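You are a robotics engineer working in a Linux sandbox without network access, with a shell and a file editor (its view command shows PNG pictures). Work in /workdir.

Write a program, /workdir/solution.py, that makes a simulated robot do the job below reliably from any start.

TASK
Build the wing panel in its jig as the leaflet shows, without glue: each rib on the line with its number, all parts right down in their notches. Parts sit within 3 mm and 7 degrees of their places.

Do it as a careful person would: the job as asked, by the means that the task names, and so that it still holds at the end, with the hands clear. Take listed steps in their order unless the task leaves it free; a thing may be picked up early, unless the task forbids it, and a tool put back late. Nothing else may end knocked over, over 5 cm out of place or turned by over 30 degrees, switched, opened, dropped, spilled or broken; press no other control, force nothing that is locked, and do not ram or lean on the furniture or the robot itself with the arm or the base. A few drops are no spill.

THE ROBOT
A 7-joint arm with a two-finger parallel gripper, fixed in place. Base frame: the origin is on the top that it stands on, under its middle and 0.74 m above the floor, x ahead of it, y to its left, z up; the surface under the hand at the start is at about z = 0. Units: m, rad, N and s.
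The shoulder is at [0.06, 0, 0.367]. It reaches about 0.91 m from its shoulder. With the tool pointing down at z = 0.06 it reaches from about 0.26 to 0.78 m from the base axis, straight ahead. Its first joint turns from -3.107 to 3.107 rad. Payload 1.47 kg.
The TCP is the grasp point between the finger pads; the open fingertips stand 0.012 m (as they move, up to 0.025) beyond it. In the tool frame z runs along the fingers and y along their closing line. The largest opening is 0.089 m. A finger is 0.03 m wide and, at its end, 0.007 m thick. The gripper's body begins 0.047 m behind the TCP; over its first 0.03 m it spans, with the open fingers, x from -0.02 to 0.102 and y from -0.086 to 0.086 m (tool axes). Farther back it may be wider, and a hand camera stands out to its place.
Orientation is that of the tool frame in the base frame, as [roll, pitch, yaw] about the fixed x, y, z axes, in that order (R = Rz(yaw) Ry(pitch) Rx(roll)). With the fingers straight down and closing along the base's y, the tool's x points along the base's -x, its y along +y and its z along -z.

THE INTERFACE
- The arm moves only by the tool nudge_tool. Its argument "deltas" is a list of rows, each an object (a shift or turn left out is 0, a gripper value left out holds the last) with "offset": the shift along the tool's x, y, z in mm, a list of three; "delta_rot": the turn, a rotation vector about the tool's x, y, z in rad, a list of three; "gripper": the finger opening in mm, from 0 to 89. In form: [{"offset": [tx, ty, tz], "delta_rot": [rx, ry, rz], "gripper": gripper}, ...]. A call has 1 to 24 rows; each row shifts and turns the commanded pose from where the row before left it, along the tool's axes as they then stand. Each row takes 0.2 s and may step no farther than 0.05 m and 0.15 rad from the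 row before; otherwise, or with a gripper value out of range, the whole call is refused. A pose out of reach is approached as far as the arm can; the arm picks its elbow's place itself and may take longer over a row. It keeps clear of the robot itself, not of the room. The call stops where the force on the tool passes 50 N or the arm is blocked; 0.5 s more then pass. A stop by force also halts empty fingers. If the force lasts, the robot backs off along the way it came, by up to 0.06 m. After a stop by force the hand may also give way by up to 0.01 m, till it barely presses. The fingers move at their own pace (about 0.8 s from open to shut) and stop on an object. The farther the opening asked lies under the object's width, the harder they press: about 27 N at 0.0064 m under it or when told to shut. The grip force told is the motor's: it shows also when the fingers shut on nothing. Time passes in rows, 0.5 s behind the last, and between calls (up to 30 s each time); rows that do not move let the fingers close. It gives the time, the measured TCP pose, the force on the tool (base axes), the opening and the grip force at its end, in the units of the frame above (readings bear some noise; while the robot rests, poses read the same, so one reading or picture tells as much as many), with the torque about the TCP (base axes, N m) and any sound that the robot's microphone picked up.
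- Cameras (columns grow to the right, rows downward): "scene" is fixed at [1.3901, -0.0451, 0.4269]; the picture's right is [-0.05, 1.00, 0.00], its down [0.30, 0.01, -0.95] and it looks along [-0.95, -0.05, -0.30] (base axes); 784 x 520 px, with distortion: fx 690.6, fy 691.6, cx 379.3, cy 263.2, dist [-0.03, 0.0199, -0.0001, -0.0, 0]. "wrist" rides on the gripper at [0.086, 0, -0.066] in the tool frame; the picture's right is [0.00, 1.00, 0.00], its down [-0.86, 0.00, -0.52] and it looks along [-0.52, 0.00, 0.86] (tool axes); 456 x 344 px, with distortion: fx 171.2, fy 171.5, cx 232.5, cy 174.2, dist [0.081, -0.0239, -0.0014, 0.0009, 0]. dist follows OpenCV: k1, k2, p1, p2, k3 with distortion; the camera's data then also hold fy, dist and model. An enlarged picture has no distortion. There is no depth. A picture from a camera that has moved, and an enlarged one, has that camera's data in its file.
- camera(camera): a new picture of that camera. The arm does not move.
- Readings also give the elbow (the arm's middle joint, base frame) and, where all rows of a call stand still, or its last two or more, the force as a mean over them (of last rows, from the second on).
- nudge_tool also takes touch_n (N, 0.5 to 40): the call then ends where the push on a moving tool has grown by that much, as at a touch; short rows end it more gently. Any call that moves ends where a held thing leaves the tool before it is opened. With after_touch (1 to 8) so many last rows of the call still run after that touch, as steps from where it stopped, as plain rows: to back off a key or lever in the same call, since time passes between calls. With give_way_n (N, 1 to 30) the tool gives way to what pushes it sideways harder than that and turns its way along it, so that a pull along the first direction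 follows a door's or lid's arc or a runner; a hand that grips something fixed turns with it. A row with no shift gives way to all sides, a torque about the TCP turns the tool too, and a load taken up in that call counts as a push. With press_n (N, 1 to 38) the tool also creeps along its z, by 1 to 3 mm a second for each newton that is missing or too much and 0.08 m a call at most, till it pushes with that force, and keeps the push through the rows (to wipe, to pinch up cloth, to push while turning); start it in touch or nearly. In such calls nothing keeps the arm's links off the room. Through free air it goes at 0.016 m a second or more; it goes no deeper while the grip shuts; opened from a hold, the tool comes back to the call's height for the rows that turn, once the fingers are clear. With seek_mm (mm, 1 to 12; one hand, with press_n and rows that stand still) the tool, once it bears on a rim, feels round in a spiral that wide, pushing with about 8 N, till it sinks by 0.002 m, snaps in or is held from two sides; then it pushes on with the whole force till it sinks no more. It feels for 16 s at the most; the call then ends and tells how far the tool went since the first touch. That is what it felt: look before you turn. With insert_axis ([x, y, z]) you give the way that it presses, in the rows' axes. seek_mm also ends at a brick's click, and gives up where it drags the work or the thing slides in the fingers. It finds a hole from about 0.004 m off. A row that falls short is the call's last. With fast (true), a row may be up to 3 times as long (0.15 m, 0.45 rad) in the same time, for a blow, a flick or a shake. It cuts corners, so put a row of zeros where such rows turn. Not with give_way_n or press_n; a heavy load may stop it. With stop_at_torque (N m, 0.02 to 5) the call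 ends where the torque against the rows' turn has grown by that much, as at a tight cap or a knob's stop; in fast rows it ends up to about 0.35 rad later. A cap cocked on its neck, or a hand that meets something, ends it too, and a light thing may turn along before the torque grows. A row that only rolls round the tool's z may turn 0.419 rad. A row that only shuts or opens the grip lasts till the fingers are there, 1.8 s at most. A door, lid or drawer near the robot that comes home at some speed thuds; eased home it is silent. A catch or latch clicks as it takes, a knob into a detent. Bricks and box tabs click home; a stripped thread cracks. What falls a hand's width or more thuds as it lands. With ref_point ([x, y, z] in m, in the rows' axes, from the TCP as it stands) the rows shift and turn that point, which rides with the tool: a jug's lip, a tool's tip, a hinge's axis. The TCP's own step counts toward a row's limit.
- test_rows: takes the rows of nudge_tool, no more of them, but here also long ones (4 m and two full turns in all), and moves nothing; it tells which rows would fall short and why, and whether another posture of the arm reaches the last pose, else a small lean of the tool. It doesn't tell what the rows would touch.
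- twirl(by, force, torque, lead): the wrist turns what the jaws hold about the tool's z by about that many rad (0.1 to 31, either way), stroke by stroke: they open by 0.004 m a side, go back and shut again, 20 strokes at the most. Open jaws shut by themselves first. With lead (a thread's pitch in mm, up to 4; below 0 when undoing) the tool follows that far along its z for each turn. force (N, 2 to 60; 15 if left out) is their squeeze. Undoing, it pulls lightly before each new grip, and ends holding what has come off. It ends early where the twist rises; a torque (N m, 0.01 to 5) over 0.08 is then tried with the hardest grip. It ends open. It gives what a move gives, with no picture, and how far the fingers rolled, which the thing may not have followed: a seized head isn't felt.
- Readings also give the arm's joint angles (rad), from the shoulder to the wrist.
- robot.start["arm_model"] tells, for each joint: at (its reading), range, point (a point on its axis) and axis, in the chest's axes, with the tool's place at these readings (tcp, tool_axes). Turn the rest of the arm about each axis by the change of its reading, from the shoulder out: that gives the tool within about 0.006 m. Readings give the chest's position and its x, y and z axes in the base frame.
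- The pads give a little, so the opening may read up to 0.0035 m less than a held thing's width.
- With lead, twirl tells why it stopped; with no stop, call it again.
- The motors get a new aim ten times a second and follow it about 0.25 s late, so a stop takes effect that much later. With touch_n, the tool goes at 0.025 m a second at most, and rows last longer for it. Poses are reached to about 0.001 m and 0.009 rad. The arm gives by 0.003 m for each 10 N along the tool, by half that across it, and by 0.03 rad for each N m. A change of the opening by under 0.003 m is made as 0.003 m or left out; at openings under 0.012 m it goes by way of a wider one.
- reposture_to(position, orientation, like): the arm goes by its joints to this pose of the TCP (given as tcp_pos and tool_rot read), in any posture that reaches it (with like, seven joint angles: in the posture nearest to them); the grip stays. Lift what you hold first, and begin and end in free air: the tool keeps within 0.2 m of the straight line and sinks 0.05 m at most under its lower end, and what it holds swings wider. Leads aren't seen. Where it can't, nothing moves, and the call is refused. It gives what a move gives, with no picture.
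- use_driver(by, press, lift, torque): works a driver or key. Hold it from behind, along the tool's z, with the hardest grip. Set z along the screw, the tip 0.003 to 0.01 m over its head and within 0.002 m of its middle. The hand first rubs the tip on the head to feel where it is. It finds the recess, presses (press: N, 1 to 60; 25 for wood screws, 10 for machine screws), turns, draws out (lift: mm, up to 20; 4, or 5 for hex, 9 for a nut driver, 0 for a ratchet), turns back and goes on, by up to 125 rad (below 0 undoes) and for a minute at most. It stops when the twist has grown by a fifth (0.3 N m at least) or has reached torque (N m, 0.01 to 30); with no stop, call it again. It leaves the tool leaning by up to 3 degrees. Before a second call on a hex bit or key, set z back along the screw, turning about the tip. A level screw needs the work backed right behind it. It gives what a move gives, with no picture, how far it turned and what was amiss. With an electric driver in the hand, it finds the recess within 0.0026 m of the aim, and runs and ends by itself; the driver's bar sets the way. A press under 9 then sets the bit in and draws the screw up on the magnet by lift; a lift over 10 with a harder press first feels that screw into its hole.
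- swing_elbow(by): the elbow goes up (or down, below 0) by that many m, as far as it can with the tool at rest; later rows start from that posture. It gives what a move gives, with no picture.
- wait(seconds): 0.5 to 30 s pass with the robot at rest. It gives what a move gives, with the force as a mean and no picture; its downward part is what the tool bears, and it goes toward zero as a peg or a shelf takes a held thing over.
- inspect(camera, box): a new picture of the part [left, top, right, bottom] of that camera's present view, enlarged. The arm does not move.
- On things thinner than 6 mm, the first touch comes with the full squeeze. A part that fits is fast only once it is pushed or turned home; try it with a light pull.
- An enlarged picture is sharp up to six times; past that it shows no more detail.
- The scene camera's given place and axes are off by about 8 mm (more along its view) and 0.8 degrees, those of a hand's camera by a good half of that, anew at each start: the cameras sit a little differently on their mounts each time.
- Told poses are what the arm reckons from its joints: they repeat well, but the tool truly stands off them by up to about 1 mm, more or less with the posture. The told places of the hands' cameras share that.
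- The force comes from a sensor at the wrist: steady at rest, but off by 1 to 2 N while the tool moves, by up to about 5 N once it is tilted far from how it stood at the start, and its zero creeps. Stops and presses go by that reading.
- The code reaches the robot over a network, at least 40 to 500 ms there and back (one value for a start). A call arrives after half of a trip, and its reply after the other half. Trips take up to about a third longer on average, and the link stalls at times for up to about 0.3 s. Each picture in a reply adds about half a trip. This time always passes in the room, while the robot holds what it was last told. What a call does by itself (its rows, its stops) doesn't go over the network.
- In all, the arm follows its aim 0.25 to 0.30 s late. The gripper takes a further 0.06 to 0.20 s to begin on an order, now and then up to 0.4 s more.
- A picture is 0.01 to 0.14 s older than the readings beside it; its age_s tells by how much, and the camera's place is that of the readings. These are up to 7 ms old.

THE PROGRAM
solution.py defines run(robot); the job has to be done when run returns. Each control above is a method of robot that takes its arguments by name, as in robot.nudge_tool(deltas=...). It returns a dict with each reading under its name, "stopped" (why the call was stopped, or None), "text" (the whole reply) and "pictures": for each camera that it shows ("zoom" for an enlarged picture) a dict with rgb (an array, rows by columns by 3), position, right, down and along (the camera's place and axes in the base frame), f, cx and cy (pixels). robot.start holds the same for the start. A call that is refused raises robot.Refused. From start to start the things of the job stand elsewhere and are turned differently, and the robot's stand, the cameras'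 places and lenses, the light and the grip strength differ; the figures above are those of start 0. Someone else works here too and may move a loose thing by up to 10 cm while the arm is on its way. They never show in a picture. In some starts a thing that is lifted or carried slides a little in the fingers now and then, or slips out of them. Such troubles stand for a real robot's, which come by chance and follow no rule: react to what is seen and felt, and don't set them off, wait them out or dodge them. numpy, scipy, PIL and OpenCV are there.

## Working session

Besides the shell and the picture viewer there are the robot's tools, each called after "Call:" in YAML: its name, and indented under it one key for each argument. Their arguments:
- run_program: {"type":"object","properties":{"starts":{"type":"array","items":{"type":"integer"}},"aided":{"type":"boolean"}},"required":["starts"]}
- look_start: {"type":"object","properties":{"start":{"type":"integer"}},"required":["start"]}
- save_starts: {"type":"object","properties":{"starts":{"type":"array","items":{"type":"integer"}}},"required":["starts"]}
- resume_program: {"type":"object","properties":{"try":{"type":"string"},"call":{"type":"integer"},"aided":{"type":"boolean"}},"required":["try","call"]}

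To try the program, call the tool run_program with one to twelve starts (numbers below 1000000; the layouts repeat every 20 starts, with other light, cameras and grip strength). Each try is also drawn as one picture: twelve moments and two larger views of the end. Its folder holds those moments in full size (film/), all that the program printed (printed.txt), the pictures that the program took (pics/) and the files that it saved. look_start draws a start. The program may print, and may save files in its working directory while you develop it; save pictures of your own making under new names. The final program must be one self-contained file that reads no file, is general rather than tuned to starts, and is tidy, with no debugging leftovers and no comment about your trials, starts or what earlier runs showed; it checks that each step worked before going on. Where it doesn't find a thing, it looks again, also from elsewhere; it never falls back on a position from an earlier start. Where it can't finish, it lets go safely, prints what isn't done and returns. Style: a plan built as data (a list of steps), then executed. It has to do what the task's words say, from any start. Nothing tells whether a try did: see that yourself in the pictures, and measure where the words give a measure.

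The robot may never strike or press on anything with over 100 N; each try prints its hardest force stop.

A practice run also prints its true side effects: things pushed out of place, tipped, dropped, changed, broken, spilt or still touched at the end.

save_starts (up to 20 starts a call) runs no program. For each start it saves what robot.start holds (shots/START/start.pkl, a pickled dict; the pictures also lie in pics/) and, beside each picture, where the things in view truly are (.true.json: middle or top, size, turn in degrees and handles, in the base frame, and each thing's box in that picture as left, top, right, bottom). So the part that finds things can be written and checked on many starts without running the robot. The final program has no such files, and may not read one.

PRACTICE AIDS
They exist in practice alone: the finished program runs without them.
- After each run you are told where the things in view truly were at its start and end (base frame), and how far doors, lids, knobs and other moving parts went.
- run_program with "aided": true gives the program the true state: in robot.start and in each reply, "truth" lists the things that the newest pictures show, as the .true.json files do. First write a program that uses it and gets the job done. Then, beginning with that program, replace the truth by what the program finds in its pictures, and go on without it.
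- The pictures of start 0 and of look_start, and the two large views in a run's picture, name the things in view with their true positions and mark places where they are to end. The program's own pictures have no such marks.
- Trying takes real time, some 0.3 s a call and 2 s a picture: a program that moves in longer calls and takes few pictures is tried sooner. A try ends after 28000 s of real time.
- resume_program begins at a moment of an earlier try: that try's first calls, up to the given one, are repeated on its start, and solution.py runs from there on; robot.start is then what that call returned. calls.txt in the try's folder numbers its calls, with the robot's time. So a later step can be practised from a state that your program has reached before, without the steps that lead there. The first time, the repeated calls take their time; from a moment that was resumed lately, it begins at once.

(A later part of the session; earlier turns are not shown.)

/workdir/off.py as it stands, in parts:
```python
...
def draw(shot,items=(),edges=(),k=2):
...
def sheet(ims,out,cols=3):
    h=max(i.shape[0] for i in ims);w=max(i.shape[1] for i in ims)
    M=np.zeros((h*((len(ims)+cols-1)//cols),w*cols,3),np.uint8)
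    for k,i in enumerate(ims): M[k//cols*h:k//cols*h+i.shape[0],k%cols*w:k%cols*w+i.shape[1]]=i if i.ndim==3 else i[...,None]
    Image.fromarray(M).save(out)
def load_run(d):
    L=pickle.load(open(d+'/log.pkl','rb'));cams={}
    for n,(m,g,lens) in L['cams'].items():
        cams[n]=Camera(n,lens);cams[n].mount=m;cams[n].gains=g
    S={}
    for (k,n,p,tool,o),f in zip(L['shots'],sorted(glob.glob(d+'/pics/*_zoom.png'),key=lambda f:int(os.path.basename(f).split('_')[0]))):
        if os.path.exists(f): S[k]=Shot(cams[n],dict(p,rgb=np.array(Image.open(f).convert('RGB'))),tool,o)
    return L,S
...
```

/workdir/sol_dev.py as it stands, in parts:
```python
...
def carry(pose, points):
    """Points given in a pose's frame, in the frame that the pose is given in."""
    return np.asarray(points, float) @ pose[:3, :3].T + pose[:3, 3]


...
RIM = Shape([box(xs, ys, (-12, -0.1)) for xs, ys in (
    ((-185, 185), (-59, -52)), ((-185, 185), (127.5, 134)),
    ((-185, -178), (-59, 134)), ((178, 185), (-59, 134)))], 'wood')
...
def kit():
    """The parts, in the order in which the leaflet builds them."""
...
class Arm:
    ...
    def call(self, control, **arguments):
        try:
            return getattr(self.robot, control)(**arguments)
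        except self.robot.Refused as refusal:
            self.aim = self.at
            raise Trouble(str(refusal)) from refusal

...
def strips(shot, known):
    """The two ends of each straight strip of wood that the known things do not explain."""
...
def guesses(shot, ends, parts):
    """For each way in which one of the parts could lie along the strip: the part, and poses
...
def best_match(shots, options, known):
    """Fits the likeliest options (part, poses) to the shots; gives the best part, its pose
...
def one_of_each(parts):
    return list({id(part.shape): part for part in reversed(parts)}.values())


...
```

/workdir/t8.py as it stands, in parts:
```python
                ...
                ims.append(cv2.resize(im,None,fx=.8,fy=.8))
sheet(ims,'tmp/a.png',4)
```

Call:
run_program:
  starts: [16,17,18,19,20,21,22,23,24,25,26,27]

```text
start 16: the program ran to its end; ended at 594 s after 434 calls; force stops 0; side effects: none; picture: runs/018_start16/film.png
truly, at the start (base frame, m): leading edge middle [0.561, -0.036, 0.019], turned 131.0 degrees; trailing edge middle [0.479, -0.107, 0.018], turned 131.0 degrees; spruce spar middle [0.534, -0.06, 0.016], turned 131.0 degrees; spruce spar middle [0.506, -0.083, 0.016], turned 131.0 degrees; wing rib middle [0.622, -0.373, 0.019], turned 141.0 degrees; wing rib middle [0.283, 0.093, 0.019], turned 143.0 degrees; wing rib middle [0.652, -0.389, 0.019], turned 141.0 degrees; wing rib middle [0.574, -0.324, 0.019], turned 141.0 degrees; wing rib middle [0.234, 0.141, 0.019], turned 143.0 degrees; wing rib middle [0.605, -0.34, 0.019], turned 141.0 degrees; wing rib middle [0.319, 0.084, 0.019], turned 143.0 degrees; wing rib middle [0.267, 0.127, 0.019], turned 143.0 degrees; leaflet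 middle [0.23, -0.39, 0.133], turned 140.0 degrees; stick rest middle [0.52, -0.071, 0.006], turned 131.0 degrees; rib holder middle [0.62, -0.348, 0.007], turned 141.0 degrees; masking tape middle [-0.078, -0.233, 0.013], turned -45.0 degrees
truly, at the end (base frame, m): leading edge middle [0.44, -0.146, 0.019], turned 135.0 degrees; trailing edge middle [0.343, -0.243, 0.018], turned 127.0 degrees; spruce spar middle [0.41, -0.176, 0.033], turned 135.0 degrees; spruce spar middle [0.41, -0.176, 0.016], turned 135.0 degrees; wing rib middle [0.489, -0.305, 0.025], turned 135.0 degrees; wing rib middle [0.462, -0.274, 0.025], turned 135.0 degrees; wing rib middle [0.434, -0.242, 0.025], turned 135.0 degrees; wing rib middle [0.406, -0.21, 0.025], turned 135.0 degrees; wing rib middle [0.379, -0.178, 0.025], turned 135.0 degrees; wing rib middle [0.351, -0.147, 0.025], turned 135.0 degrees; wing rib middle [0.323, -0.115, 0.025], turned 135.0 degrees; wing rib middle [0.295, -0.083, 0.025], turned 135.0 degrees; leaflet middle [0.23, -0.39, 0.133], turned 140.0 degrees; stick rest middle [0.52, -0.071, 0.006], turned 131.0 degrees; rib holder middle [0.619, -0.347, 0.007], turned 142.0 degrees; rib holder middle [0.28, 0.115, 0.007], turned 143.0 degrees
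Trying to seat the rib 2: the arm did not get where it was sent.
Trying to seat the rib 5: stopped in row 8: the held thing left the tool; the commanded pose is now the measured one.
Trying to seat the rib 6: stopped in row 5: the held thing left the tool; the commanded pose is now the measured one.
The wing panel is built.

start 17: the program ran to its end; ended at 571 s after 379 calls; force stops 0; side effects: none; picture: runs/018_start17/film.png
truly, at the start (base frame, m): leading edge middle [0.621, -0.013, 0.019], turned 134.0 degrees; trailing edge middle [0.544, -0.088, 0.018], turned 134.0 degrees; spruce spar middle [0.595, -0.038, 0.016], turned 134.0 degrees; spruce spar middle [0.57, -0.063, 0.016], turned 134.0 degrees; wing rib middle [0.682, -0.389, 0.019], turned 135.0 degrees; wing rib middle [0.237, 0.016, 0.019], turned 136.0 degrees; wing rib middle [0.71, -0.409, 0.019], turned 135.0 degrees; wing rib middle [0.64, -0.334, 0.019], turned 135.0 degrees; wing rib middle [0.194, 0.069, 0.019], turned 136.0 degrees; wing rib middle [0.668, -0.354, 0.019], turned 135.0 degrees; wing rib middle [0.272, 0.003, 0.019], turned 136.0 degrees; wing rib middle [0.225, 0.052, 0.019], turned 136.0 degrees; leaflet middle [0.292, -0.376, 0.133], turned 134.0 degrees; rib holder middle [0.236, 0.039, 0.007], turned 136.0 degrees
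truly, at the end (base frame, m): leading edge middle [0.511, -0.146, 0.019], turned 135.0 degrees; trailing edge middle [0.414, -0.244, 0.018], turned 127.0 degrees; spruce spar middle [0.48, -0.177, 0.033], turned 135.0 degrees; spruce spar middle [0.481, -0.177, 0.016], turned 135.0 degrees; wing rib middle [0.559, -0.306, 0.025], turned 135.0 degrees; wing rib middle [0.531, -0.274, 0.025], turned 135.0 degrees; wing rib middle [0.504, -0.243, 0.025], turned 135.0 degrees; wing rib middle [0.476, -0.211, 0.025], turned 135.0 degrees; wing rib middle [0.448, -0.179, 0.025], turned 135.0 degrees; wing rib middle [0.421, -0.147, 0.025], turned 135.0 degrees; wing rib middle [0.393, -0.115, 0.025], turned 135.0 degrees; wing rib middle [0.366, -0.083, 0.025], turned 135.0 degrees; leaflet middle [0.292, -0.376, 0.133], turned 134.0 degrees; stick rest middle [0.583, -0.05, 0.006], turned 134.0 degrees; rib holder middle [0.681, -0.363, 0.007], turned 136.0 degrees; rib holder middle [0.234, 0.04, 0.007], turned 137.0 degrees
The wing panel is built.

start 18: the program ran to its end; ended at 521 s after 413 calls; force stops 0; side effects: none; picture: runs/018_start18/film.png
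truly, at the start (base frame, m): leading edge middle [0.629, -0.024, 0.019], turned 138.0 degrees; trailing edge middle [0.557, -0.105, 0.018], turned 138.0 degrees; spruce spar middle [0.605, -0.051, 0.016], turned 138.0 degrees; spruce spar middle [0.581, -0.078, 0.016], turned 138.0 degrees; wing rib middle [0.675, -0.392, 0.019], turned 132.0 degrees; wing rib middle [0.225, -0.033, 0.019], turned 115.0 degrees; wing rib middle [0.703, -0.413, 0.019], turned 132.0 degrees; wing rib middle [0.637, -0.335, 0.019], turned 132.0 degrees; wing rib middle [0.204, 0.032, 0.019], turned 115.0 degrees; wing rib middle [0.664, -0.357, 0.019], turned 132.0 degrees; wing rib middle [0.253, -0.058, 0.019], turned 115.0 degrees; wing rib middle [0.226, 0.005, 0.019], turned 115.0 degrees; stick rest middle [0.593, -0.064, 0.006], turned 138.0 degrees; rib holder middle [0.232, -0.011, 0.007], turned 115.0 degrees; rib holder middle [0.678, -0.367, 0.007], turned 132.0 degrees
truly, at the end (base frame, m): leading edge middle [0.511, -0.147, 0.019], turned 135.0 degrees; trailing edge middle [0.414, -0.244, 0.018], turned 127.0 degrees; spruce spar middle [0.481, -0.177, 0.033], turned 135.0 degrees; spruce spar middle [0.481, -0.177, 0.016], turned 135.0 degrees; wing rib middle [0.559, -0.306, 0.025], turned 135.0 degrees; wing rib middle [0.532, -0.274, 0.025], turned 135.0 degrees; wing rib middle [0.504, -0.243, 0.025], turned 135.0 degrees; wing rib middle [0.476, -0.211, 0.025], turned 135.0 degrees; wing rib middle [0.449, -0.179, 0.025], turned 135.0 degrees; wing rib middle [0.422, -0.148, 0.025], turned 135.0 degrees; wing rib middle [0.394, -0.116, 0.025], turned 135.0 degrees; wing rib middle [0.367, -0.084, 0.025], turned 135.0 degrees; leaflet middle [0.259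, -0.384, 0.133], turned 142.0 degrees; stick rest middle [0.593, -0.064, 0.006], turned 138.0 degrees; rib holder middle [0.232, -0.012, 0.007], turned 115.0 degrees; rib holder middle [0.678, -0.367, 0.007], turned 133.0 degrees
The wing panel is built.

start 19: the program ran to its end; ended at 513 s after 400 calls; force stops 0; side effects: none; picture: runs/018_start19/film.png
truly, at the start (base frame, m): leading edge middle [0.613, -0.009, 0.019], turned 137.0 degrees; trailing edge middle [0.539, -0.088, 0.018], turned 137.0 degrees; spruce spar middle [0.588, -0.035, 0.016], turned 137.0 degrees; spruce spar middle [0.564, -0.061, 0.016], turned 137.0 degrees; wing rib middle [0.65, -0.348, 0.019], turned 138.0 degrees; wing rib middle [0.328, 0.106, 0.019], turned 125.0 degrees; wing rib middle [0.679, -0.367, 0.019], turned 138.0 degrees; wing rib middle [0.605, -0.296, 0.019], turned 138.0 degrees; wing rib middle [0.296, 0.167, 0.019], turned 125.0 degrees; wing rib middle [0.635, -0.315, 0.019], turned 138.0 degrees; wing rib middle [0.359, 0.086, 0.019], turned 125.0 degrees; wing rib middle [0.323, 0.144, 0.019], turned 125.0 degrees; stick rest middle [0.576, -0.048, 0.006], turned 137.0 degrees; rib holder middle [0.331, 0.128, 0.007], turned 125.0 degrees
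truly, at the end (base frame, m): leading edge middle [0.476, -0.111, 0.019], turned 135.0 degrees; trailing edge middle [0.378, -0.208, 0.018], turned 127.0 degrees; spruce spar middle [0.446, -0.14, 0.033], turned 135.0 degrees; spruce spar middle [0.446, -0.142, 0.016], turned 135.0 degrees; wing rib middle [0.525, -0.27, 0.025], turned 135.0 degrees; wing rib middle [0.497, -0.239, 0.025], turned 135.0 degrees; wing rib middle [0.469, -0.207, 0.025], turned 135.0 degrees; wing rib middle [0.442, -0.175, 0.025], turned 135.0 degrees; wing rib middle [0.414, -0.143, 0.025], turned 135.0 degrees; wing rib middle [0.386, -0.112, 0.025], turned 135.0 degrees; wing rib middle [0.358, -0.08, 0.025], turned 135.0 degrees; wing rib middle [0.33, -0.048, 0.025], turned 135.0 degrees; leaflet middle [0.273, -0.341, 0.133], turned 132.0 degrees; stick rest middle [0.576, -0.048, 0.006], turned 137.0 degrees; rib holder middle [0.652, -0.326, 0.007], turned 137.0 degrees; glue bottle middle [0.403, -0.615, 0.088], turned 155.0 degrees
The wing panel is built.

start 20: the program ran to its end; ended at 453 s after 399 calls; force stops 0; side effects: none; picture: runs/018_start20/film.png
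truly, at the start (base frame, m): leading edge middle [0.612, -0.005, 0.019], turned 135.0 degrees; trailing edge middle [0.536, -0.081, 0.018], turned 135.0 degrees; spruce spar middle [0.587, -0.031, 0.016], turned 135.0 degrees; spruce spar middle [0.561, -0.056, 0.016], turned 135.0 degrees; wing rib middle [0.616, -0.374, 0.019], turned 132.0 degrees; wing rib middle [0.296, 0.087, 0.019], turned 157.0 degrees; wing rib middle [0.643, -0.396, 0.019], turned 132.0 degrees; wing rib middle [0.577, -0.318, 0.019], turned 132.0 degrees; wing rib middle [0.237, 0.121, 0.019], turned 157.0 degrees; wing rib middle [0.604, -0.339, 0.019], turned 132.0 degrees; wing rib middle [0.333, 0.087, 0.019], turned 157.0 degrees; wing rib middle [0.272, 0.116, 0.019], turned 157.0 degrees; stick rest middle [0.574, -0.043, 0.006], turned 135.0 degrees; rib holder middle [0.287, 0.107, 0.007], turned 157.0 degrees; leaflet middle [0.272, -0.337, 0.133], turned 138.0 degrees
truly, at the end (base frame, m): leading edge middle [0.476, -0.111, 0.019], turned 135.0 degrees; trailing edge middle [0.379, -0.208, 0.018], turned 127.0 degrees; spruce spar middle [0.446, -0.142, 0.033], turned 135.0 degrees; spruce spar middle [0.446, -0.142, 0.016], turned 135.0 degrees; wing rib middle [0.524, -0.271, 0.025], turned 135.0 degrees; wing rib middle [0.496, -0.239, 0.025], turned 135.0 degrees; wing rib middle [0.469, -0.207, 0.025], turned 135.0 degrees; wing rib middle [0.441, -0.175, 0.025], turned 135.0 degrees; wing rib middle [0.414, -0.144, 0.025], turned 135.0 degrees; wing rib middle [0.386, -0.112, 0.025], turned 135.0 degrees; wing rib middle [0.359, -0.08, 0.025], turned 135.0 degrees; wing rib middle [0.33, -0.049, 0.025], turned 135.0 degrees; leaflet middle [0.272, -0.337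, 0.133], turned 138.0 degrees; rib holder middle [0.618, -0.349, 0.007], turned 131.0 degrees; stick rest middle [0.574, -0.043, 0.006], turned 135.0 degrees; rib holder middle [0.287, 0.107, 0.007], turned 157.0 degrees
Trying to seat the trailing edge: stopped in row 8: the held thing left the tool; the commanded pose is now the measured one.
Trying to seat the rib 2: stopped in row 6: the held thing left the tool; the commanded pose is now the measured one.
The wing panel is built.

start 21: the program ran to its end; ended at 601 s after 407 calls; force stops 0; side effects: none; picture: runs/018_start21/film.png
truly, at the start (base frame, m): leading edge middle [0.586, 0.026, 0.019], turned 135.0 degrees; trailing edge middle [0.51, -0.051, 0.018], turned 135.0 degrees; spruce spar middle [0.56, 0.001, 0.016], turned 135.0 degrees; spruce spar middle [0.535, -0.025, 0.016], turned 135.0 degrees; wing rib middle [0.659, -0.343, 0.019], turned 134.0 degrees; wing rib middle [0.212, 0.026, 0.019], turned 105.0 degrees; wing rib middle [0.686, -0.363, 0.019], turned 134.0 degrees; wing rib middle [0.618, -0.288, 0.019], turned 134.0 degrees; wing rib middle [0.202, 0.094, 0.019], turned 105.0 degrees; wing rib middle [0.646, -0.308, 0.019], turned 134.0 degrees; wing rib middle [0.235, -0.003, 0.019], turned 105.0 degrees; wing rib middle [0.22, 0.063, 0.019], turned 105.0 degrees; stick rest middle [0.548, -0.012, 0.006], turned 135.0 degrees; rib holder middle [0.222, 0.046, 0.007], turned 105.0 degrees
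truly, at the end (base frame, m): leading edge middle [0.476, -0.111, 0.019], turned 135.0 degrees; trailing edge middle [0.379, -0.209, 0.018], turned 127.0 degrees; spruce spar middle [0.446, -0.141, 0.033], turned 135.0 degrees; spruce spar middle [0.446, -0.141, 0.016], turned 135.0 degrees; wing rib middle [0.525, -0.271, 0.025], turned 135.0 degrees; wing rib middle [0.497, -0.239, 0.025], turned 135.0 degrees; wing rib middle [0.469, -0.208, 0.025], turned 135.0 degrees; wing rib middle [0.442, -0.176, 0.025], turned 135.0 degrees; wing rib middle [0.414, -0.144, 0.025], turned 135.0 degrees; wing rib middle [0.387, -0.112, 0.025], turned 135.0 degrees; wing rib middle [0.359, -0.081, 0.025], turned 135.0 degrees; wing rib middle [0.331, -0.049, 0.025], turned 135.0 degrees; leaflet middle [0.225, -0.338, 0.133], turned 133.0 degrees; stick rest middle [0.548, -0.012, 0.006], turned 135.0 degrees; rib holder middle [0.222, 0.044, 0.007], turned 106.0 degrees; rib holder middle [0.662, -0.32, 0.007], turned 134.0 degrees
Trying to seat the trailing edge: stopped in row 8: the held thing left the tool; the commanded pose is now the measured one.
The wing panel is built.

start 22: the program ran to its end; ended at 460 s after 377 calls; force stops 0; side effects: none; picture: runs/018_start22/film.png
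truly, at the start (base frame, m): leading edge middle [0.536, -0.01, 0.019], turned 136.0 degrees; trailing edge middle [0.46, -0.087, 0.018], turned 136.0 degrees; spruce spar middle [0.511, -0.036, 0.016], turned 136.0 degrees; spruce spar middle [0.486, -0.061, 0.016], turned 136.0 degrees; wing rib middle [0.627, -0.371, 0.019], turned 137.0 degrees; wing rib middle [0.222, 0.007, 0.019], turned 128.0 degrees; wing rib middle [0.656, -0.389, 0.019], turned 137.0 degrees; wing rib middle [0.584, -0.318, 0.019], turned 137.0 degrees; wing rib middle [0.187, 0.066, 0.019], turned 128.0 degrees; wing rib middle [0.612, -0.337, 0.019], turned 137.0 degrees; wing rib middle [0.255, -0.01, 0.019], turned 128.0 degrees; wing rib middle [0.215, 0.045, 0.019], turned 128.0 degrees; stick rest middle [0.498, -0.049, 0.006], turned 136.0 degrees; rib holder middle [0.627, -0.346, 0.007], turned 137.0 degrees; leaflet middle [0.19, -0.407, 0.133], turned 137.0 degrees; rib holder middle [0.224, 0.03, 0.007], turned 128.0 degrees
truly, at the end (base frame, m): leading edge middle [0.44, -0.147, 0.019], turned 135.0 degrees; trailing edge middle [0.343, -0.244, 0.018], turned 127.0 degrees; spruce spar middle [0.41, -0.178, 0.033], turned 135.0 degrees; spruce spar middle [0.41, -0.177, 0.016], turned 135.0 degrees; wing rib middle [0.489, -0.306, 0.025], turned 135.0 degrees; wing rib middle [0.461, -0.274, 0.025], turned 135.0 degrees; wing rib middle [0.433, -0.243, 0.025], turned 135.0 degrees; wing rib middle [0.405, -0.211, 0.025], turned 135.0 degrees; wing rib middle [0.378, -0.179, 0.025], turned 135.0 degrees; wing rib middle [0.35, -0.147, 0.025], turned 135.0 degrees; wing rib middle [0.323, -0.116, 0.025], turned 135.0 degrees; wing rib middle [0.294, -0.084, 0.025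], turned 135.0 degrees; leaflet middle [0.19, -0.407, 0.133], turned 137.0 degrees; stick rest middle [0.498, -0.049, 0.006], turned 136.0 degrees; rib holder middle [0.225, 0.029, 0.007], turned 129.0 degrees; rib holder middle [0.627, -0.345, 0.007], turned 137.0 degrees
The wing panel is built.

start 23: the program ran to its end; ended at 563 s after 464 calls; force stops 0; side effects: none; picture: runs/018_start23/film.png
truly, at the start (base frame, m): leading edge middle [0.419, -0.196, 0.019], turned -21.0 degrees; trailing edge middle [0.577, -0.135, 0.018], turned 138.0 degrees; spruce spar middle [0.625, -0.081, 0.016], turned 138.0 degrees; spruce spar middle [0.601, -0.108, 0.016], turned 138.0 degrees; wing rib middle [0.664, -0.4, 0.019], turned 140.0 degrees; wing rib middle [0.348, 0.056, 0.019], turned 139.0 degrees; wing rib middle [0.694, -0.418, 0.019], turned 140.0 degrees; wing rib middle [0.618, -0.35, 0.019], turned 140.0 degrees; wing rib middle [0.303, 0.107, 0.019], turned 139.0 degrees; wing rib middle [0.648, -0.367, 0.019], turned 140.0 degrees; wing rib middle [0.383, 0.045, 0.019], turned 139.0 degrees; wing rib middle [0.334, 0.091, 0.019], turned 139.0 degrees; rib holder middle [0.345, 0.078, 0.007], turned 139.0 degrees; stick rest middle [0.613, -0.095, 0.006], turned 138.0 degrees
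truly, at the end (base frame, m): leading edge middle [0.511, -0.146, 0.019], turned 135.0 degrees; trailing edge middle [0.415, -0.243, 0.018], turned 127.0 degrees; spruce spar middle [0.482, -0.176, 0.033], turned 135.0 degrees; spruce spar middle [0.482, -0.177, 0.016], turned 135.0 degrees; wing rib middle [0.56, -0.306, 0.025], turned 135.0 degrees; wing rib middle [0.532, -0.274, 0.025], turned 135.0 degrees; wing rib middle [0.505, -0.242, 0.025], turned 135.0 degrees; wing rib middle [0.477, -0.21, 0.025], turned 135.0 degrees; wing rib middle [0.449, -0.178, 0.025], turned 135.0 degrees; wing rib middle [0.422, -0.147, 0.025], turned 135.0 degrees; wing rib middle [0.394, -0.115, 0.025], turned 135.0 degrees; wing rib middle [0.366, -0.083, 0.025], turned 135.0 degrees; leaflet middle [0.269, -0.391, 0.133], turned 125.0 degrees; stick rest middle [0.613, -0.095, 0.006], turned 138.0 degrees; rib holder middle [0.665, -0.377, 0.007], turned 139.0 degrees; rib holder middle [0.345, 0.078, 0.007], turned 139.0 degrees
Trying to seat the leading edge: the leading edge is nowhere to be seen.
Trying to seat the leading edge: the leading edge is nowhere to be seen.
The wing panel is built.

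start 24: the program ran to its end; ended at 445 s after 385 calls; force stops 0; side effects: none; picture: runs/018_start24/film.png
truly, at the start (base frame, m): leading edge middle [0.638, -0.041, 0.016], turned -54.0 degrees; trailing edge middle [0.527, -0.086, 0.018], turned 132.0 degrees; spruce spar middle [0.58, -0.037, 0.016], turned 132.0 degrees; spruce spar middle [0.553, -0.062, 0.016], turned 132.0 degrees; wing rib middle [0.648, -0.413, 0.019], turned 134.0 degrees; wing rib middle [0.317, 0.065, 0.019], turned 145.0 degrees; wing rib middle [0.675, -0.434, 0.019], turned 134.0 degrees; wing rib middle [0.606, -0.359, 0.019], turned 134.0 degrees; wing rib middle [0.267, 0.112, 0.019], turned 145.0 degrees; wing rib middle [0.634, -0.379, 0.019], turned 134.0 degrees; wing rib middle [0.353, 0.058, 0.019], turned 145.0 degrees; wing rib middle [0.299, 0.099, 0.019], turned 145.0 degrees; leaflet middle [0.249, -0.384, 0.133], turned 132.0 degrees; glue bottle middle [0.439, -0.65, 0.088], turned 155.0 degrees; rib holder middle [0.649, -0.389, 0.007], turned 134.0 degrees
truly, at the end (base frame, m): leading edge middle [0.511, -0.147, 0.019], turned 135.0 degrees; trailing edge middle [0.414, -0.244, 0.018], turned 127.0 degrees; spruce spar middle [0.481, -0.176, 0.033], turned 135.0 degrees; spruce spar middle [0.481, -0.176, 0.016], turned 135.0 degrees; wing rib middle [0.56, -0.306, 0.025], turned 135.0 degrees; wing rib middle [0.532, -0.274, 0.025], turned 135.0 degrees; wing rib middle [0.505, -0.242, 0.025], turned 135.0 degrees; wing rib middle [0.477, -0.211, 0.025], turned 135.0 degrees; wing rib middle [0.449, -0.179, 0.025], turned 135.0 degrees; wing rib middle [0.422, -0.147, 0.025], turned 135.0 degrees; wing rib middle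 [0.394, -0.115, 0.025], turned 135.0 degrees; wing rib middle [0.367, -0.084, 0.025], turned 135.0 degrees; leaflet middle [0.249, -0.384, 0.133], turned 132.0 degrees; stick rest middle [0.567, -0.05, 0.006], turned 132.0 degrees; rib holder middle [0.652, -0.392, 0.007], turned 134.0 degrees; glue bottle middle [0.439, -0.65, 0.088], turned 155.0 degrees
The wing panel is built.

start 25: the program ran to its end; ended at 460 s after 390 calls; force stops 0; side effects: none; picture: runs/018_start25/film.png
truly, at the start (base frame, m): leading edge middle [0.576, 0.027, 0.019], turned 133.0 degrees; trailing edge middle [0.497, -0.047, 0.018], turned 133.0 degrees; spruce spar middle [0.55, 0.002, 0.016], turned 133.0 degrees; spruce spar middle [0.524, -0.022, 0.016], turned 133.0 degrees; wing rib middle [0.641, -0.348, 0.019], turned 135.0 degrees; wing rib middle [0.303, 0.118, 0.019], turned 111.0 degrees; wing rib middle [0.669, -0.368, 0.019], turned 135.0 degrees; wing rib middle [0.599, -0.294, 0.019], turned 135.0 degrees; wing rib middle [0.288, 0.185, 0.019], turned 111.0 degrees; wing rib middle [0.628, -0.314, 0.019], turned 135.0 degrees; wing rib middle [0.329, 0.092, 0.019], turned 111.0 degrees; wing rib middle [0.308, 0.157, 0.019], turned 111.0 degrees; stick rest middle [0.537, -0.01, 0.006], turned 133.0 degrees; rib holder middle [0.642, -0.323, 0.007], turned 135.0 degrees; rib holder middle [0.312, 0.14, 0.007], turned 111.0 degrees
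truly, at the end (base frame, m): leading edge middle [0.476, -0.111, 0.019], turned 135.0 degrees; trailing edge middle [0.379, -0.209, 0.018], turned 127.0 degrees; spruce spar middle [0.446, -0.141, 0.033], turned 135.0 degrees; spruce spar middle [0.445, -0.141, 0.016], turned 135.0 degrees; wing rib middle [0.525, -0.271, 0.025], turned 135.0 degrees; wing rib middle [0.497, -0.239, 0.025], turned 135.0 degrees; wing rib middle [0.469, -0.207, 0.025], turned 135.0 degrees; wing rib middle [0.441, -0.176, 0.025], turned 135.0 degrees; wing rib middle [0.413, -0.144, 0.025], turned 135.0 degrees; wing rib middle [0.386, -0.113, 0.025], turned 135.0 degrees; wing rib middle [0.358, -0.081, 0.025], turned 135.0 degrees; wing rib middle [0.33, -0.049, 0.025], turned 135.0 degrees; leaflet middle [0.225, -0.371, 0.133], turned 136.0 degrees; stick rest middle [0.537, -0.01, 0.006], turned 133.0 degrees; rib holder middle [0.641, -0.322, 0.007], turned 135.0 degrees; glue bottle middle [0.403, -0.615, 0.088], turned 155.0 degrees
The wing panel is built.

start 26: the program ran to its end; ended at 551 s after 406 calls; force stops 0; side effects: none; picture: runs/018_start26/film.png
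truly, at the start (base frame, m): leading edge middle [0.554, -0.035, 0.019], turned 133.0 degrees; trailing edge middle [0.475, -0.108, 0.018], turned 133.0 degrees; spruce spar middle [0.528, -0.059, 0.016], turned 133.0 degrees; spruce spar middle [0.502, -0.084, 0.016], turned 133.0 degrees; wing rib middle [0.603, -0.386, 0.019], turned 135.0 degrees; wing rib middle [0.226, 0.002, 0.019], turned 133.0 degrees; wing rib middle [0.631, -0.406, 0.019], turned 135.0 degrees; wing rib middle [0.561, -0.331, 0.019], turned 135.0 degrees; wing rib middle [0.186, 0.058, 0.019], turned 133.0 degrees; wing rib middle [0.589, -0.351, 0.019], turned 135.0 degrees; wing rib middle [0.26, -0.013, 0.019], turned 133.0 degrees; wing rib middle [0.216, 0.039, 0.019], turned 133.0 degrees; stick rest middle [0.515, -0.071, 0.006], turned 133.0 degrees; rib holder middle [0.226, 0.025, 0.007], turned 133.0 degrees; rib holder middle [0.603, -0.361, 0.007], turned 135.0 degrees; leaflet middle [0.231, -0.406, 0.133], turned 134.0 degrees
truly, at the end (base frame, m): leading edge middle [0.441, -0.147, 0.019], turned 135.0 degrees; trailing edge middle [0.344, -0.244, 0.018], turned 127.0 degrees; spruce spar middle [0.41, -0.176, 0.033], turned 135.0 degrees; spruce spar middle [0.41, -0.177, 0.016], turned 135.0 degrees; wing rib middle [0.489, -0.307, 0.025], turned 135.0 degrees; wing rib middle [0.461, -0.275, 0.025], turned 135.0 degrees; wing rib middle [0.434, -0.243, 0.025], turned 135.0 degrees; wing rib middle [0.406, -0.211, 0.025], turned 135.0 degrees; wing rib middle [0.378, -0.18, 0.025], turned 135.0 degrees; wing rib middle [0.351, -0.148, 0.025], turned 135.0 degrees; wing rib middle [0.323, -0.116, 0.025], turned 135.0 degrees; wing rib middle [0.296, -0.085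, 0.025], turned 135.0 degrees; leaflet middle [0.231, -0.406, 0.133], turned 134.0 degrees; stick rest middle [0.515, -0.071, 0.006], turned 133.0 degrees; rib holder middle [0.604, -0.362, 0.007], turned 135.0 degrees; rib holder middle [0.228, 0.023, 0.007], turned 133.0 degrees
Trying to seat the lower spar: stopped in row 6: the held thing left the tool; the commanded pose is now the measured one.
The wing panel is built.

start 27: the program ran to its end; ended at 473 s after 391 calls; force stops 0; side effects: none; picture: runs/018_start27/film.png
truly, at the start (base frame, m): leading edge middle [0.645, -0.037, 0.019], turned 136.0 degrees; trailing edge middle [0.569, -0.114, 0.018], turned 136.0 degrees; spruce spar middle [0.62, -0.063, 0.016], turned 136.0 degrees; spruce spar middle [0.594, -0.089, 0.016], turned 136.0 degrees; wing rib middle [0.682, -0.389, 0.019], turned 135.0 degrees; wing rib middle [0.257, 0.036, 0.019], turned 106.0 degrees; wing rib middle [0.71, -0.409, 0.019], turned 135.0 degrees; wing rib middle [0.64, -0.334, 0.019], turned 135.0 degrees; wing rib middle [0.247, 0.104, 0.019], turned 106.0 degrees; wing rib middle [0.668, -0.354, 0.019], turned 135.0 degrees; wing rib middle [0.281, 0.008, 0.019], turned 106.0 degrees; wing rib middle [0.265, 0.074, 0.019], turned 106.0 degrees; rib holder middle [0.267, 0.057, 0.007], turned 106.0 degrees; stick rest middle [0.607, -0.076, 0.006], turned 136.0 degrees
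truly, at the end (base frame, m): leading edge middle [0.511, -0.146, 0.019], turned 135.0 degrees; trailing edge middle [0.414, -0.244, 0.018], turned 127.0 degrees; spruce spar middle [0.48, -0.177, 0.033], turned 135.0 degrees; spruce spar middle [0.481, -0.177, 0.016], turned 135.0 degrees; wing rib middle [0.559, -0.307, 0.025], turned 135.0 degrees; wing rib middle [0.531, -0.275, 0.025], turned 135.0 degrees; wing rib middle [0.503, -0.243, 0.025], turned 135.0 degrees; wing rib middle [0.476, -0.211, 0.025], turned 135.0 degrees; wing rib middle [0.448, -0.18, 0.025], turned 135.0 degrees; wing rib middle [0.42, -0.148, 0.025], turned 135.0 degrees; wing rib middle [0.393, -0.116, 0.025], turned 135.0 degrees; wing rib middle [0.365, -0.084, 0.025], turned 135.0 degrees; leaflet middle [0.282, -0.371, 0.133], turned 139.0 degrees; stick rest middle [0.607, -0.076, 0.006], turned 136.0 degrees; rib holder middle [0.684, -0.365, 0.007], turned 135.0 degrees; rib holder middle [0.268, 0.056, 0.007], turned 106.0 degrees
The wing panel is built.
```

```bash
cd /workdir; ls runs/018_start16 ; for s in 16 20 21 26; do echo == $s; grep -n -B4 -A9 TROUBLE runs/018_start$s/log.txt | cut -d- -f2- | cut -c1-190; done
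```

```text
calls.txt
film
film.png
log.pkl
log.txt
pics
printed.txt
solution.py
== 16
[172]   grasp [-0.025  0.    -0.15   0.   ]
[174]   hover 1.0 [ 0.5  0.4  0.1 -0.   0.1 -0.4]
[176]   shut 0.004 [-0.9 -0.5 -0.5 -1.6 -0.4  1.2] [ 0.2  0.  -0.1]
[180]   in hand [0.29 0.3  0.35] [0.75 0.11] [ -0.6   0.4  -2.5  -0.4 139.4  -1.4]
83:[183] TROUBLE the arm did not get where it was sent
[184]     ~ nudge_tool stopped in row 4: the held thing left the tool; the commanded pose is now the measured one []
[185] rib 2
[193]        | rib 2 4511 [0.89 0.92] [ 0.09 -0.    1.  ] 51 | rib 3 4510 [0.87 0.88] [0.09 0.   1.  ] 51 | rib 4 4437 [0.86 0.89] [0.08 0.   1.  ] 51
[193]   identify [ 0.458 -0.27   0.018] rib 2 0.89
[193]   misfit 22.7
[193]   grasp [-0.025  0.    -0.15   0.   ]
[195]   hover 0.97 [-0.1  0.5 -0.5 -0.  -0.1  2.4]
[197]   shut 0.004 [-0.7  0.6  0.1 -4.1 -4.8  1.9] [ 0.1  0.  -0.1]
[201]   in hand [0.85 0.85 0.85] [0.94 0.85] [  0.1   0.7   0.5  -1.4 -12.2   2.1]
-
[265]   grasp [-0.025  0.    -0.15   0.   ]
[267]   hover 1.0 [ 0.4  0.3  0.2 -0.   0.1 -1.7]
[269]   shut 0.004 [-0.2  0.2 -1.3  0.2  3.7 -0.8] [-0.1  0.1 -0.1]
[271]     ~ nudge_tool stopped in row 8: the held thing left the tool; the commanded pose is now the measured one []
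129:[271] TROUBLE stopped in row 8: the held thing left the tool; the commanded pose is now the measured one
[272] rib 5
[278]        | rib 5 5491 [0.98 0.98] [-0.  0.  1.] 46 | rib 6 5394 [0.91 0.93] [-0.02  0.    1.  ] 46 | rib 7 5243 [0.91 0.93] [-0.02 -0.    1.  ] 46
[278]   identify [0.29  0.008 0.018] rib 5 0.98
[278]   misfit 208.7
[278]   grasp [-0.025  0.    -0.15   0.   ]
[280]   hover 1.0 [ 0.3  0.3  0.1 -0.   0.  -1.5]
[282]   shut 0.004 [ 0.5  0.2  0.2 -0.2 -2.4 -0. ] [-0.1  0.1 -0.3]
[286]   in hand [0.88 0.87 0.88] [0.97 0.81] [ 0.6  0.6 -1.9 -1.1  0.5  1.8]
[288]   ease [0.8 0.7 1.8] [ 0.5  0.  -0.5]
-
[302]   grasp [-0.025  0.     0.     0.   ]
[304]   hover 1.0 [ 0.3  0.1  0.  -0.   0.1  0.1]
[306]   shut 0.004 [ 1.5 -0.2 -0.7 -5.3 -1.3  0.6] [-0.1  0.  -0.1]
[307]     ~ nudge_tool stopped in row 5: the held thing left the tool; the commanded pose is now the measured one []
150:[307] TROUBLE stopped in row 5: the held thing left the tool; the commanded pose is now the measured one
[308] rib 6
[314]        | rib 6 3733 [0.96 0.97] [ 0. -0.  1.] 52 | rib 7 3642 [0.91 0.93] [-0.01 -0.    1.  ] 52 | rib 8 3468 [0.79 0.81] [-0.01 -0.    1.  ] 52
[314]   identify [ 0.604 -0.338  0.018] rib 6 0.96
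[314]   misfit 325.2
[314]   grasp [-0.025  0.     0.     0.   ]
[316]   hover 1.0 [-0.   0.1  0.1  0.   0.1 -0.1]
[318]   shut 0.004 [-0.5 -0.2 -0.  -2.1  3.3  0. ] [-0.1 -0.1 -0.2]
[322]   in hand [0.92 0.92 0.92] [0.97 0.87] [-0.2  0.3 -0.2 -0.9 -0.2  1.3]
[324]   ease [ 0.4 -0.1  0.3] [-0.1 -0.1  0.7]
== 20
[114]   grasp [0.    3.142 0.    0.   ]
[116]   hover 0.94 [-0.3  0.3  0.7  0.   0.  -1.4]
[118]   shut 0.0127 [ 0.3 -0.9 -0.3  2.2  0.7  1.5] [-0.3 -0.1  0.1]
[120]     ~ nudge_tool stopped in row 8: the held thing left the tool; the commanded pose is now the measured one []
54:[120] TROUBLE stopped in row 8: the held thing left the tool; the commanded pose is now the measured one
[121] trailing edge
[131]        | trailing edge 25040 [0.88 0.91] [-0.02  0.02  1.  ] 128 | trailing edge 24774 [0.81 0.85] [ 0.02  0.01 -1.  ] -52 | trailing edge 24448 [0.81 0.64] [-0.02  1.    0.09] 128
[131]   identify [ 0.386 -0.215  0.018] trailing edge 0.88
[131]   misfit 18.7
[131]   grasp [0.    3.142 0.    0.   ]
[133]   hover 0.91 [-0.1  0.1  0.2  0.  -0.1 -1.5]
[135]   shut 0.0127 [-0.2 -1.   0.6  3.4 -4.9 -0.5] [-0.1  0.   0.1]
[139]   in hand [0.86 0.86 0.86] [0.92 0.88] [-0.   0.3 -0.1 -0.1 -1.2 -1.6]
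[141]   ease [ 0.5 -0.4  1.2] [-0.2  0.   0.3]
-
[182]   grasp [-0.025  0.    -0.15   0.   ]
[184]   hover 1.0 [ 0.1 -0.2  0.3  0.4  0.1 -1.8]
[186]   shut 0.004 [-0.3 -0.4  0.3  1.5 -1.  -1.5] [-0.1 -0.2  0. ]
[187]     ~ nudge_tool stopped in row 6: the held thing left the tool; the commanded pose is now the measured one []
85:[187] TROUBLE stopped in row 6: the held thing left the tool; the commanded pose is now the measured one
[188] rib 2
[194]        | rib 2 5152 [0.93 0.95] [-0.  0.  1.] 67 | rib 3 5025 [0.86 0.91] [-0.01 -0.    1.  ] 67 | rib 4 4914 [0.87 0.91] [-0.02 -0.    1.  ] 67
[194]   identify [0.295 0.088 0.018] rib 2 0.93
[194]   misfit 408.5
[194]   grasp [-0.025  0.    -0.15   0.   ]
[196]   hover 1.0 [ 0.2  0.4  0.2 -0.   0.  -0.2]
[198]   shut 0.004 [ 0.  -0.2  0.2 -0.8 -1.8  2.4] [ 0.1 -0.1 -0.1]
[202]   in hand [0.81 0.81 0.81] [0.98 0.77] [-0.6  0.2 -0.1 -0.8 -1.   0.1]
[204]   ease [-0.4 -0.1  1. ] [0.1 0.  0. ]
== 21
[127]   grasp [0.    3.142 0.    0.   ]
[129]   hover 0.93 [ 0.1  0.3  0.3  0.  -0.  -0.9]
[131]   shut 0.0129 [-0.5  0.1  0.7 -1.6 -4.2 -2.2] [-0.2  0.4  0.1]
[133]     ~ nudge_tool stopped in row 8: the held thing left the tool; the commanded pose is now the measured one []
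55:[133] TROUBLE stopped in row 8: the held thing left the tool; the commanded pose is now the measured one
[134] trailing edge
[144]        | trailing edge 23916 [0.93 0.94] [-0.    0.01  1.  ] 127 | trailing edge 23750 [0.9  0.89] [ 0. -0. -1.] -53 | trailing edge 23305 [0.88 0.66] [-0.    0.99  0.1 ] 127
[144]   identify [ 0.392 -0.192  0.018] trailing edge 0.93
[144]   misfit 22.9
[144]   grasp [0.    3.142 0.    0.   ]
[146]   hover 0.92 [ 0.3  0.4 -0.   0.   0.  -0.7]
[148]   shut 0.0129 [-0.1  0.4  0.6  5.7 -2.5 -4.9] [-0.1  0.6 -0.2]
[152]   in hand [0.91 0.91 0.91] [0.89 0.93] [ 0.3  0.6 -0.1 -0.2 -1.6 -4.8]
[154]   ease [-0.1 -0.6  2.5] [1.1 0.2 1.9]
== 26
[89]   grasp [0.    3.142 0.    0.   ]
[91]   hover 1.0 [-0.2  0.   0.5 -0.   0.  -1. ]
[93]   shut 0.008 [-0.4 -0.5 -0.5  3.9 -3.2 -4.8] [0.2 0.3 0.1]
[94]     ~ nudge_tool stopped in row 6: the held thing left the tool; the commanded pose is now the measured one []
43:[94] TROUBLE stopped in row 6: the held thing left the tool; the commanded pose is now the measured one
[95] lower spar
[103]        | lower spar 16228 [0.99 0.99] [-0.    0.01  1.  ] 133 | trailing edge 12267 [0.52 0.54] [-0.01  1.   -0.04] -47 | trailing edge 11193 [0.58 0.48] [-0.   -1.    0.06] 133
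[103]   identify [ 0.504 -0.083  0.018] lower spar 0.99
[103]   misfit 137.2
[103]   grasp [0.    3.142 0.    0.   ]
[105]   hover 1.0 [-0.3  0.1  0.4 -0.   0.1 -1. ]
[107]   shut 0.008 [-0.3 -0.  -0.1  1.3 -2.9  2.6] [0.1 0.3 0.2]
[111]   in hand [0.98 0.98 0.98] [0.93 0.99] [ 0.7  0.2 -0.5 -0.1 -1.9 -0.7]
[113]   ease [0.2 0.2 0.7] [-0.5 -0.6  0.3]
```

```bash
cd /workdir && head -50 runs/018_start23/log.txt | cut -c1-220
```

```text
[21] jig [ 0.4812 -0.1753  0.0116  0.0001 -0.0001  2.3553] 0.92 True
[21] leading edge
[29]        | leading edge 23931 [0.6  0.62] [-0.   -1.   -0.02] 159 | trailing edge 22679 [0.59 0.62] [ 0.    1.   -0.07] 159 | trailing edge 23667 [0.51 0.56] [ 0.    1.   -0.02] -21
[29]   identify [ 0.43  -0.199  0.018] leading edge 0.6
[35]        | trailing edge 24047 [0.9  0.92] [-0.    0.01  1.  ] 138 | trailing edge 23998 [0.86 0.86] [ 0.  0. -1.] -42 | leading edge 24006 [0.76 0.81] [-0.   -0.06 -1.  ] 138
[35]   identify [ 0.577 -0.135  0.018] trailing edge 0.9
[41]        | lower spar 16318 [1. 1.] [-0.    0.01  1.  ] 138 | trailing edge 12423 [0.5  0.47] [-0.01  1.   -0.02] -42 | trailing edge 11092 [0.59 0.48] [-0.01 -1.    0.06] 138
[41]   identify [ 0.601 -0.107  0.018] lower spar 1.0
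[47]        | top spar 16388 [0.99 1.  ] [-0.    0.01  1.  ] 138 | trailing edge 12363 [0.51 0.44] [-0.01  1.    0.  ] -42 | trailing edge 11200 [0.59 0.49] [-0.01 -1.    0.06] 138
[47]   identify [ 0.626 -0.081  0.018] top spar 0.99
[53]        | rib 3 4079 [0.9  0.93] [-0.01 -0.    1.  ] 50 | rib 2 4059 [0.84 0.88] [ 0.01 -0.    1.  ] 50 | rib 4 3996 [0.85 0.89] [-0.01 -0.    1.  ] 50
[53]   identify [ 0.695 -0.416  0.018] rib 3 0.9
[57]        | rib 1 3507 [0.96 0.96] [-0. -0.  1.] 50 | rib 2 3428 [0.92 0.92] [-0. -0.  1.] 50 | rib 3 3356 [0.92 0.92] [-0.01 -0.    1.  ] 50
[57]   identify [ 0.665 -0.399  0.018] rib 1 0.96
[57]        | rib 6 2804 [0.93 0.93] [-0. -0.  1.] 50 | rib 7 2737 [0.89 0.91] [-0.01 -0.    1.  ] 50 | rib 5 2440 [0.78 0.79] [-0.01 -0.    1.  ] 50
[57]   identify [ 0.649 -0.365  0.018] rib 6 0.93
[57]        | rib 4 2962 [0.96 0.95] [-0.  0.  1.] 50 | rib 5 2886 [0.91 0.91] [-0.01  0.    1.  ] 50 | rib 6 2826 [0.9  0.91] [-0.01  0.    1.  ] 50
[57]   identify [ 0.619 -0.348  0.018] rib 4 0.96
[63]        | rib 2 4130 [0.97 0.97] [ 0. -0.  1.] 49 | rib 3 4052 [0.91 0.92] [-0.   -0.01  1.  ] 49 | rib 1 4051 [0.9 0.9] [ 0.01 -0.    1.  ] 49
[63]   identify [0.349 0.057 0.018] rib 2 0.97
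[63]        | rib 7 3322 [0.9  0.91] [ 0. -0.  1.] 49 | rib 8 3324 [0.84 0.86] [-0.01  0.    1.  ] 49 | rib 6 3243 [0.81 0.83] [ 0.01 -0.    1.  ] 49
[63]   identify [0.384 0.046 0.018] rib 7 0.9
[63]        | rib 8 4200 [0.93 0.95] [0. 0. 1.] 49 | rib 7 4065 [0.85 0.9 ] [0.01 0.   1.  ] 49 | rib 8 3509 [0.56 0.58] [ 0.02 -0.01 -1.  ] 50
[63]   identify [0.334 0.093 0.018] rib 8 0.93
[63]        | rib 5 5759 [0.93 0.94] [0. 0. 1.] 49 | rib 6 5650 [0.86 0.89] [-0.01  0.    1.  ] 49 | rib 4 5639 [0.85 0.87] [0.01 0.01 1.  ] 49
[63]   identify [0.303 0.109 0.018] rib 5 0.93
[78]        | trailing edge 24712 [0.75 0.76] [ 0.    1.   -0.03] -21 | trailing edge 25327 [0.74 0.69] [ 0.   -0.06  1.  ] 159 | leading edge 22416 [0.7  0.82] [-0.   -0.01 -1.  ] 159
[78]   identify [ 0.426 -0.197  0.018] trailing edge 0.75
[82] TROUBLE the leading edge is nowhere to be seen
[83] leading edge
[91]        | trailing edge 23823 [0.9  0.93] [-0.    0.01  1.  ] 138 | trailing edge 23712 [0.85 0.86] [ 0.    0.01 -1.  ] -42 | leading edge 23895 [0.8  0.83] [-0.   -0.05 -1.  ] 138
[91]   identify [ 0.577 -0.135  0.018] trailing edge 0.9
[110]        | trailing edge 25010 [0.7 0.7] [ 0.01  1.   -0.03] -20 | trailing edge 25183 [0.61 0.68] [ 0.01 -0.99  0.11] -20 | trailing edge 24508 [0.72 0.71] [ 0.   -0.03 -1.  ] -21
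[110]   identify [ 0.426 -0.198  0.018] trailing edge 0.7
[114] TROUBLE the leading edge is nowhere to be seen
[115] leading edge
[125]        | trailing edge 24073 [0.9  0.92] [-0.    0.01  1.  ] 138 | trailing edge 24067 [0.86 0.86] [ 0.  0. -1.] -42 | leading edge 24065 [0.79 0.82] [-0.   -0.06 -1.  ] 138
[125]   identify [ 0.577 -0.135  0.018] trailing edge 0.9
[144]        | leading edge 25758 [0.87 0.88] [ 0.   -0.01  1.  ] -21 | trailing edge 24676 [0.75 0.73] [ 0.    1.   -0.03] -21 | trailing edge 25145 [0.73 0.68] [ 0.   -0.06  1.  ] 159
[144]   identify [ 0.426 -0.197  0.018] leading edge 0.87
[144]   misfit 379.6
[144]   grasp [0. 0. 0. 0.]
[146]   hover 0.96 [-0.1 -0.1 -0.7  0.   0.3 -2.3]
[148]   shut 0.0127 [-1.2  0.5 -0.3 -2.8 -2.   2.3] [-0.1 -0.1  0.9]
[154]   in hand [0.93 0.93 0.93] [1.  0.9] [-0.5 -0.3 -1.1  0.2  7.7 -2.5]
[156]   ease [ 0.  -0.3  3.2] [-1.4  0.2  4.1]
[157]   ease [-0.1 -0.6  0.1] [-2.6  1.1  4. ]
[169]   refit leading edge [0.88 0.92 0.93 0.92 0.91] [ -0.3  -0.5   0.2 -14.1   0.7   0.5]
[169]   misfit 0.8
[169] lower spar
```

```bash
cd /workdir && cat > v.py <<'E'
"""v.py run call... : sheet of the shots taken at these calls"""
from off import *
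L,S=load_run('runs/'+sys.argv[1])
ks=[k for k in S if int(sys.argv[2])<=k<=int(sys.argv[3])]
ims=[]
for k in ks:
    im=S[k].raw.astype(np.uint8).copy();sc=float(sys.argv[5]) if len(sys.argv)>5 else 1
    im=cv2.resize(im,None,fx=sc*456/im.shape[1],fy=sc*456/im.shape[1],interpolation=cv2.INTER_AREA);cv2.putText(im,str(k),(3,15),0,.5,(255,0,255),1);ims.append(im)
sheet(ims,'tmp/a.png',int(sys.argv[4]) if len(sys.argv)>4 else 3);print(ks)
E
python3 v.py 018_start16 178 193 3; sed -n 175,186p runs/018_start16/calls.txt | cut -c1-250
```

```text
[179, 180, 189, 191, 193]
175 251.3 s nudge_tool
176 252.7 s nudge_tool
177 254.6 s nudge_tool
178 258.0 s nudge_tool
179 258.3 s inspect
180 258.7 s inspect
181 260.4 s nudge_tool
182 261.4 s nudge_tool
183 262.5 s nudge_tool
184 263.9 s nudge_tool
185 265.3 s nudge_tool
186 267.2 s nudge_tool
```

View /workdir/tmp/a.png

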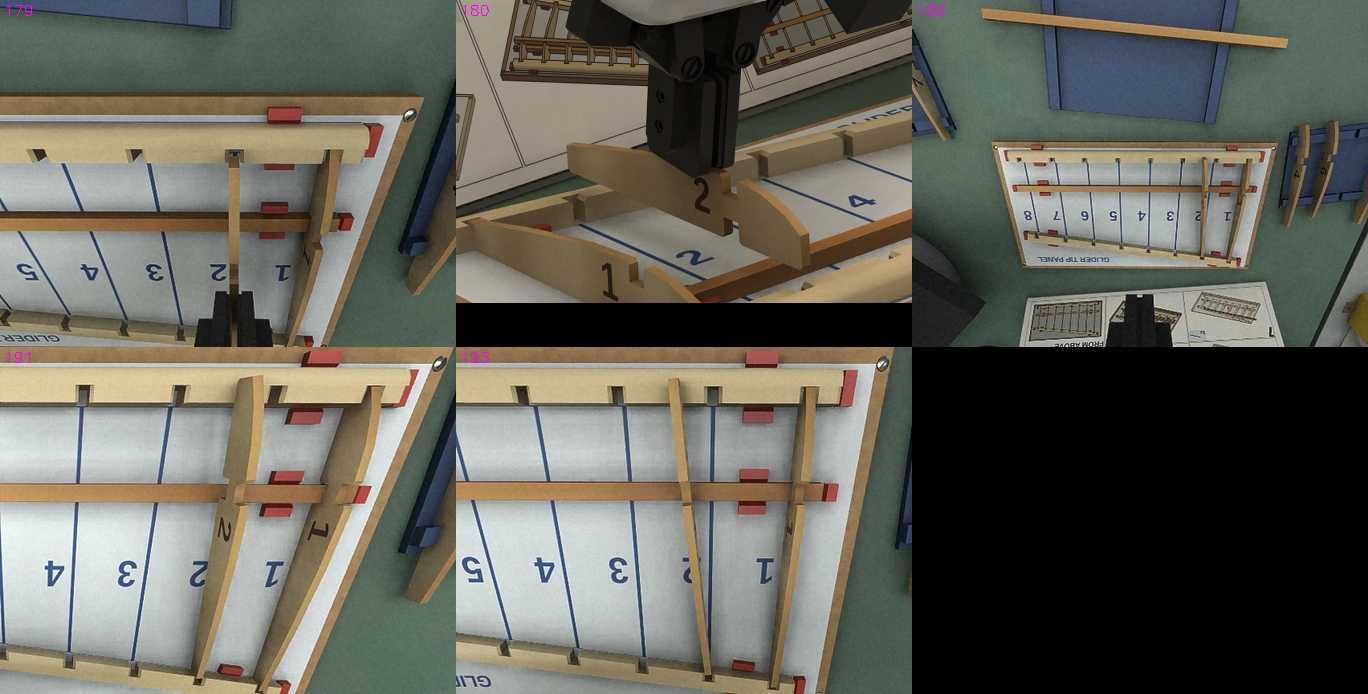

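```bash
cd /workdir && cat > t10.py <<'E'
from off import *
L,S=load_run('runs/018_start23');jig=L['jig']
parts=kit()
known=[(RIM,jig)]
ov=S[23];print(list(S)[:30])
shots=[S[k] for k in S if 24<=k<=29]
for ends in strips(ov,known): print(ends.round(3).tolist(),np.linalg.norm(ends[1]-ends[0]).round(3))
ends=min(strips(ov,known),key=lambda e:np.linalg.norm(e.mean(0)[:2]-(0.42,-0.196)))
opts=list(guesses(ov,ends,one_of_each(parts)))
t=time.time();p,pose,a=best_match(shots,opts,known);print(p.name,a,carry(pose,p.middle),time.time()-t)
sheet([draw(s,[(p.shape,pose)],k=1) for s in [ov]+shots],'tmp/a.png',3)
E
python3 t10.py | cut -c1-300
```

```text
[4, 6, 9, 11, 13, 16, 18, 20, 21, 23, 25, 26, 28, 29, 31, 32, 34, 35, 37, 38, 40, 41, 43, 44, 46, 47, 49, 51, 53, 55]
[[0.617, -0.454, 0.018], [0.719, -0.337, 0.018]] 0.155
[[0.608, -0.414, 0.018], [0.691, -0.314, 0.018]] 0.13
[[0.659, -0.457, 0.018], [0.745, -0.359, 0.018]] 0.13
[[0.573, -0.402, 0.018], [0.665, -0.292, 0.018]] 0.143
[[0.29, -0.273, 0.018], [0.224, -0.179, 0.018]] 0.115
[[0.272, -0.285, 0.018], [0.207, -0.192, 0.018]] 0.115
[[0.571, -0.254, 0.018], [0.289, -0.143, 0.018]] 0.303
[[0.701, -0.246, 0.018], [0.454, -0.023, 0.018]] 0.332
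[[0.723, -0.216, 0.018], [0.48, 0.002, 0.018]] 0.327
[[0.747, -0.19, 0.018], [0.504, 0.029, 0.018]] 0.326
[[0.3, -0.001, 0.018], [0.397, 0.115, 0.018]] 0.151
[[0.345, -0.001, 0.018], [0.423, 0.092, 0.018]] 0.122
[[0.297, 0.05, 0.018], [0.374, 0.135, 0.018]] 0.115
[[0.26, 0.058, 0.018], [0.316, 0.113, 0.018]] 0.079
       | leading edge 23931 [0.6  0.62] [-0.   -1.   -0.02] 159 | trailing edge 22679 [0.59 0.62] [ 0.    1.   -0.07] 159 | trailing edge 23667 [0.51 0.56] [ 0.    1.   -0.02] -21
leading edge 0.6012793176972282 [ 0.42912003 -0.19887619  0.02007712] 1.7846639156341553
```

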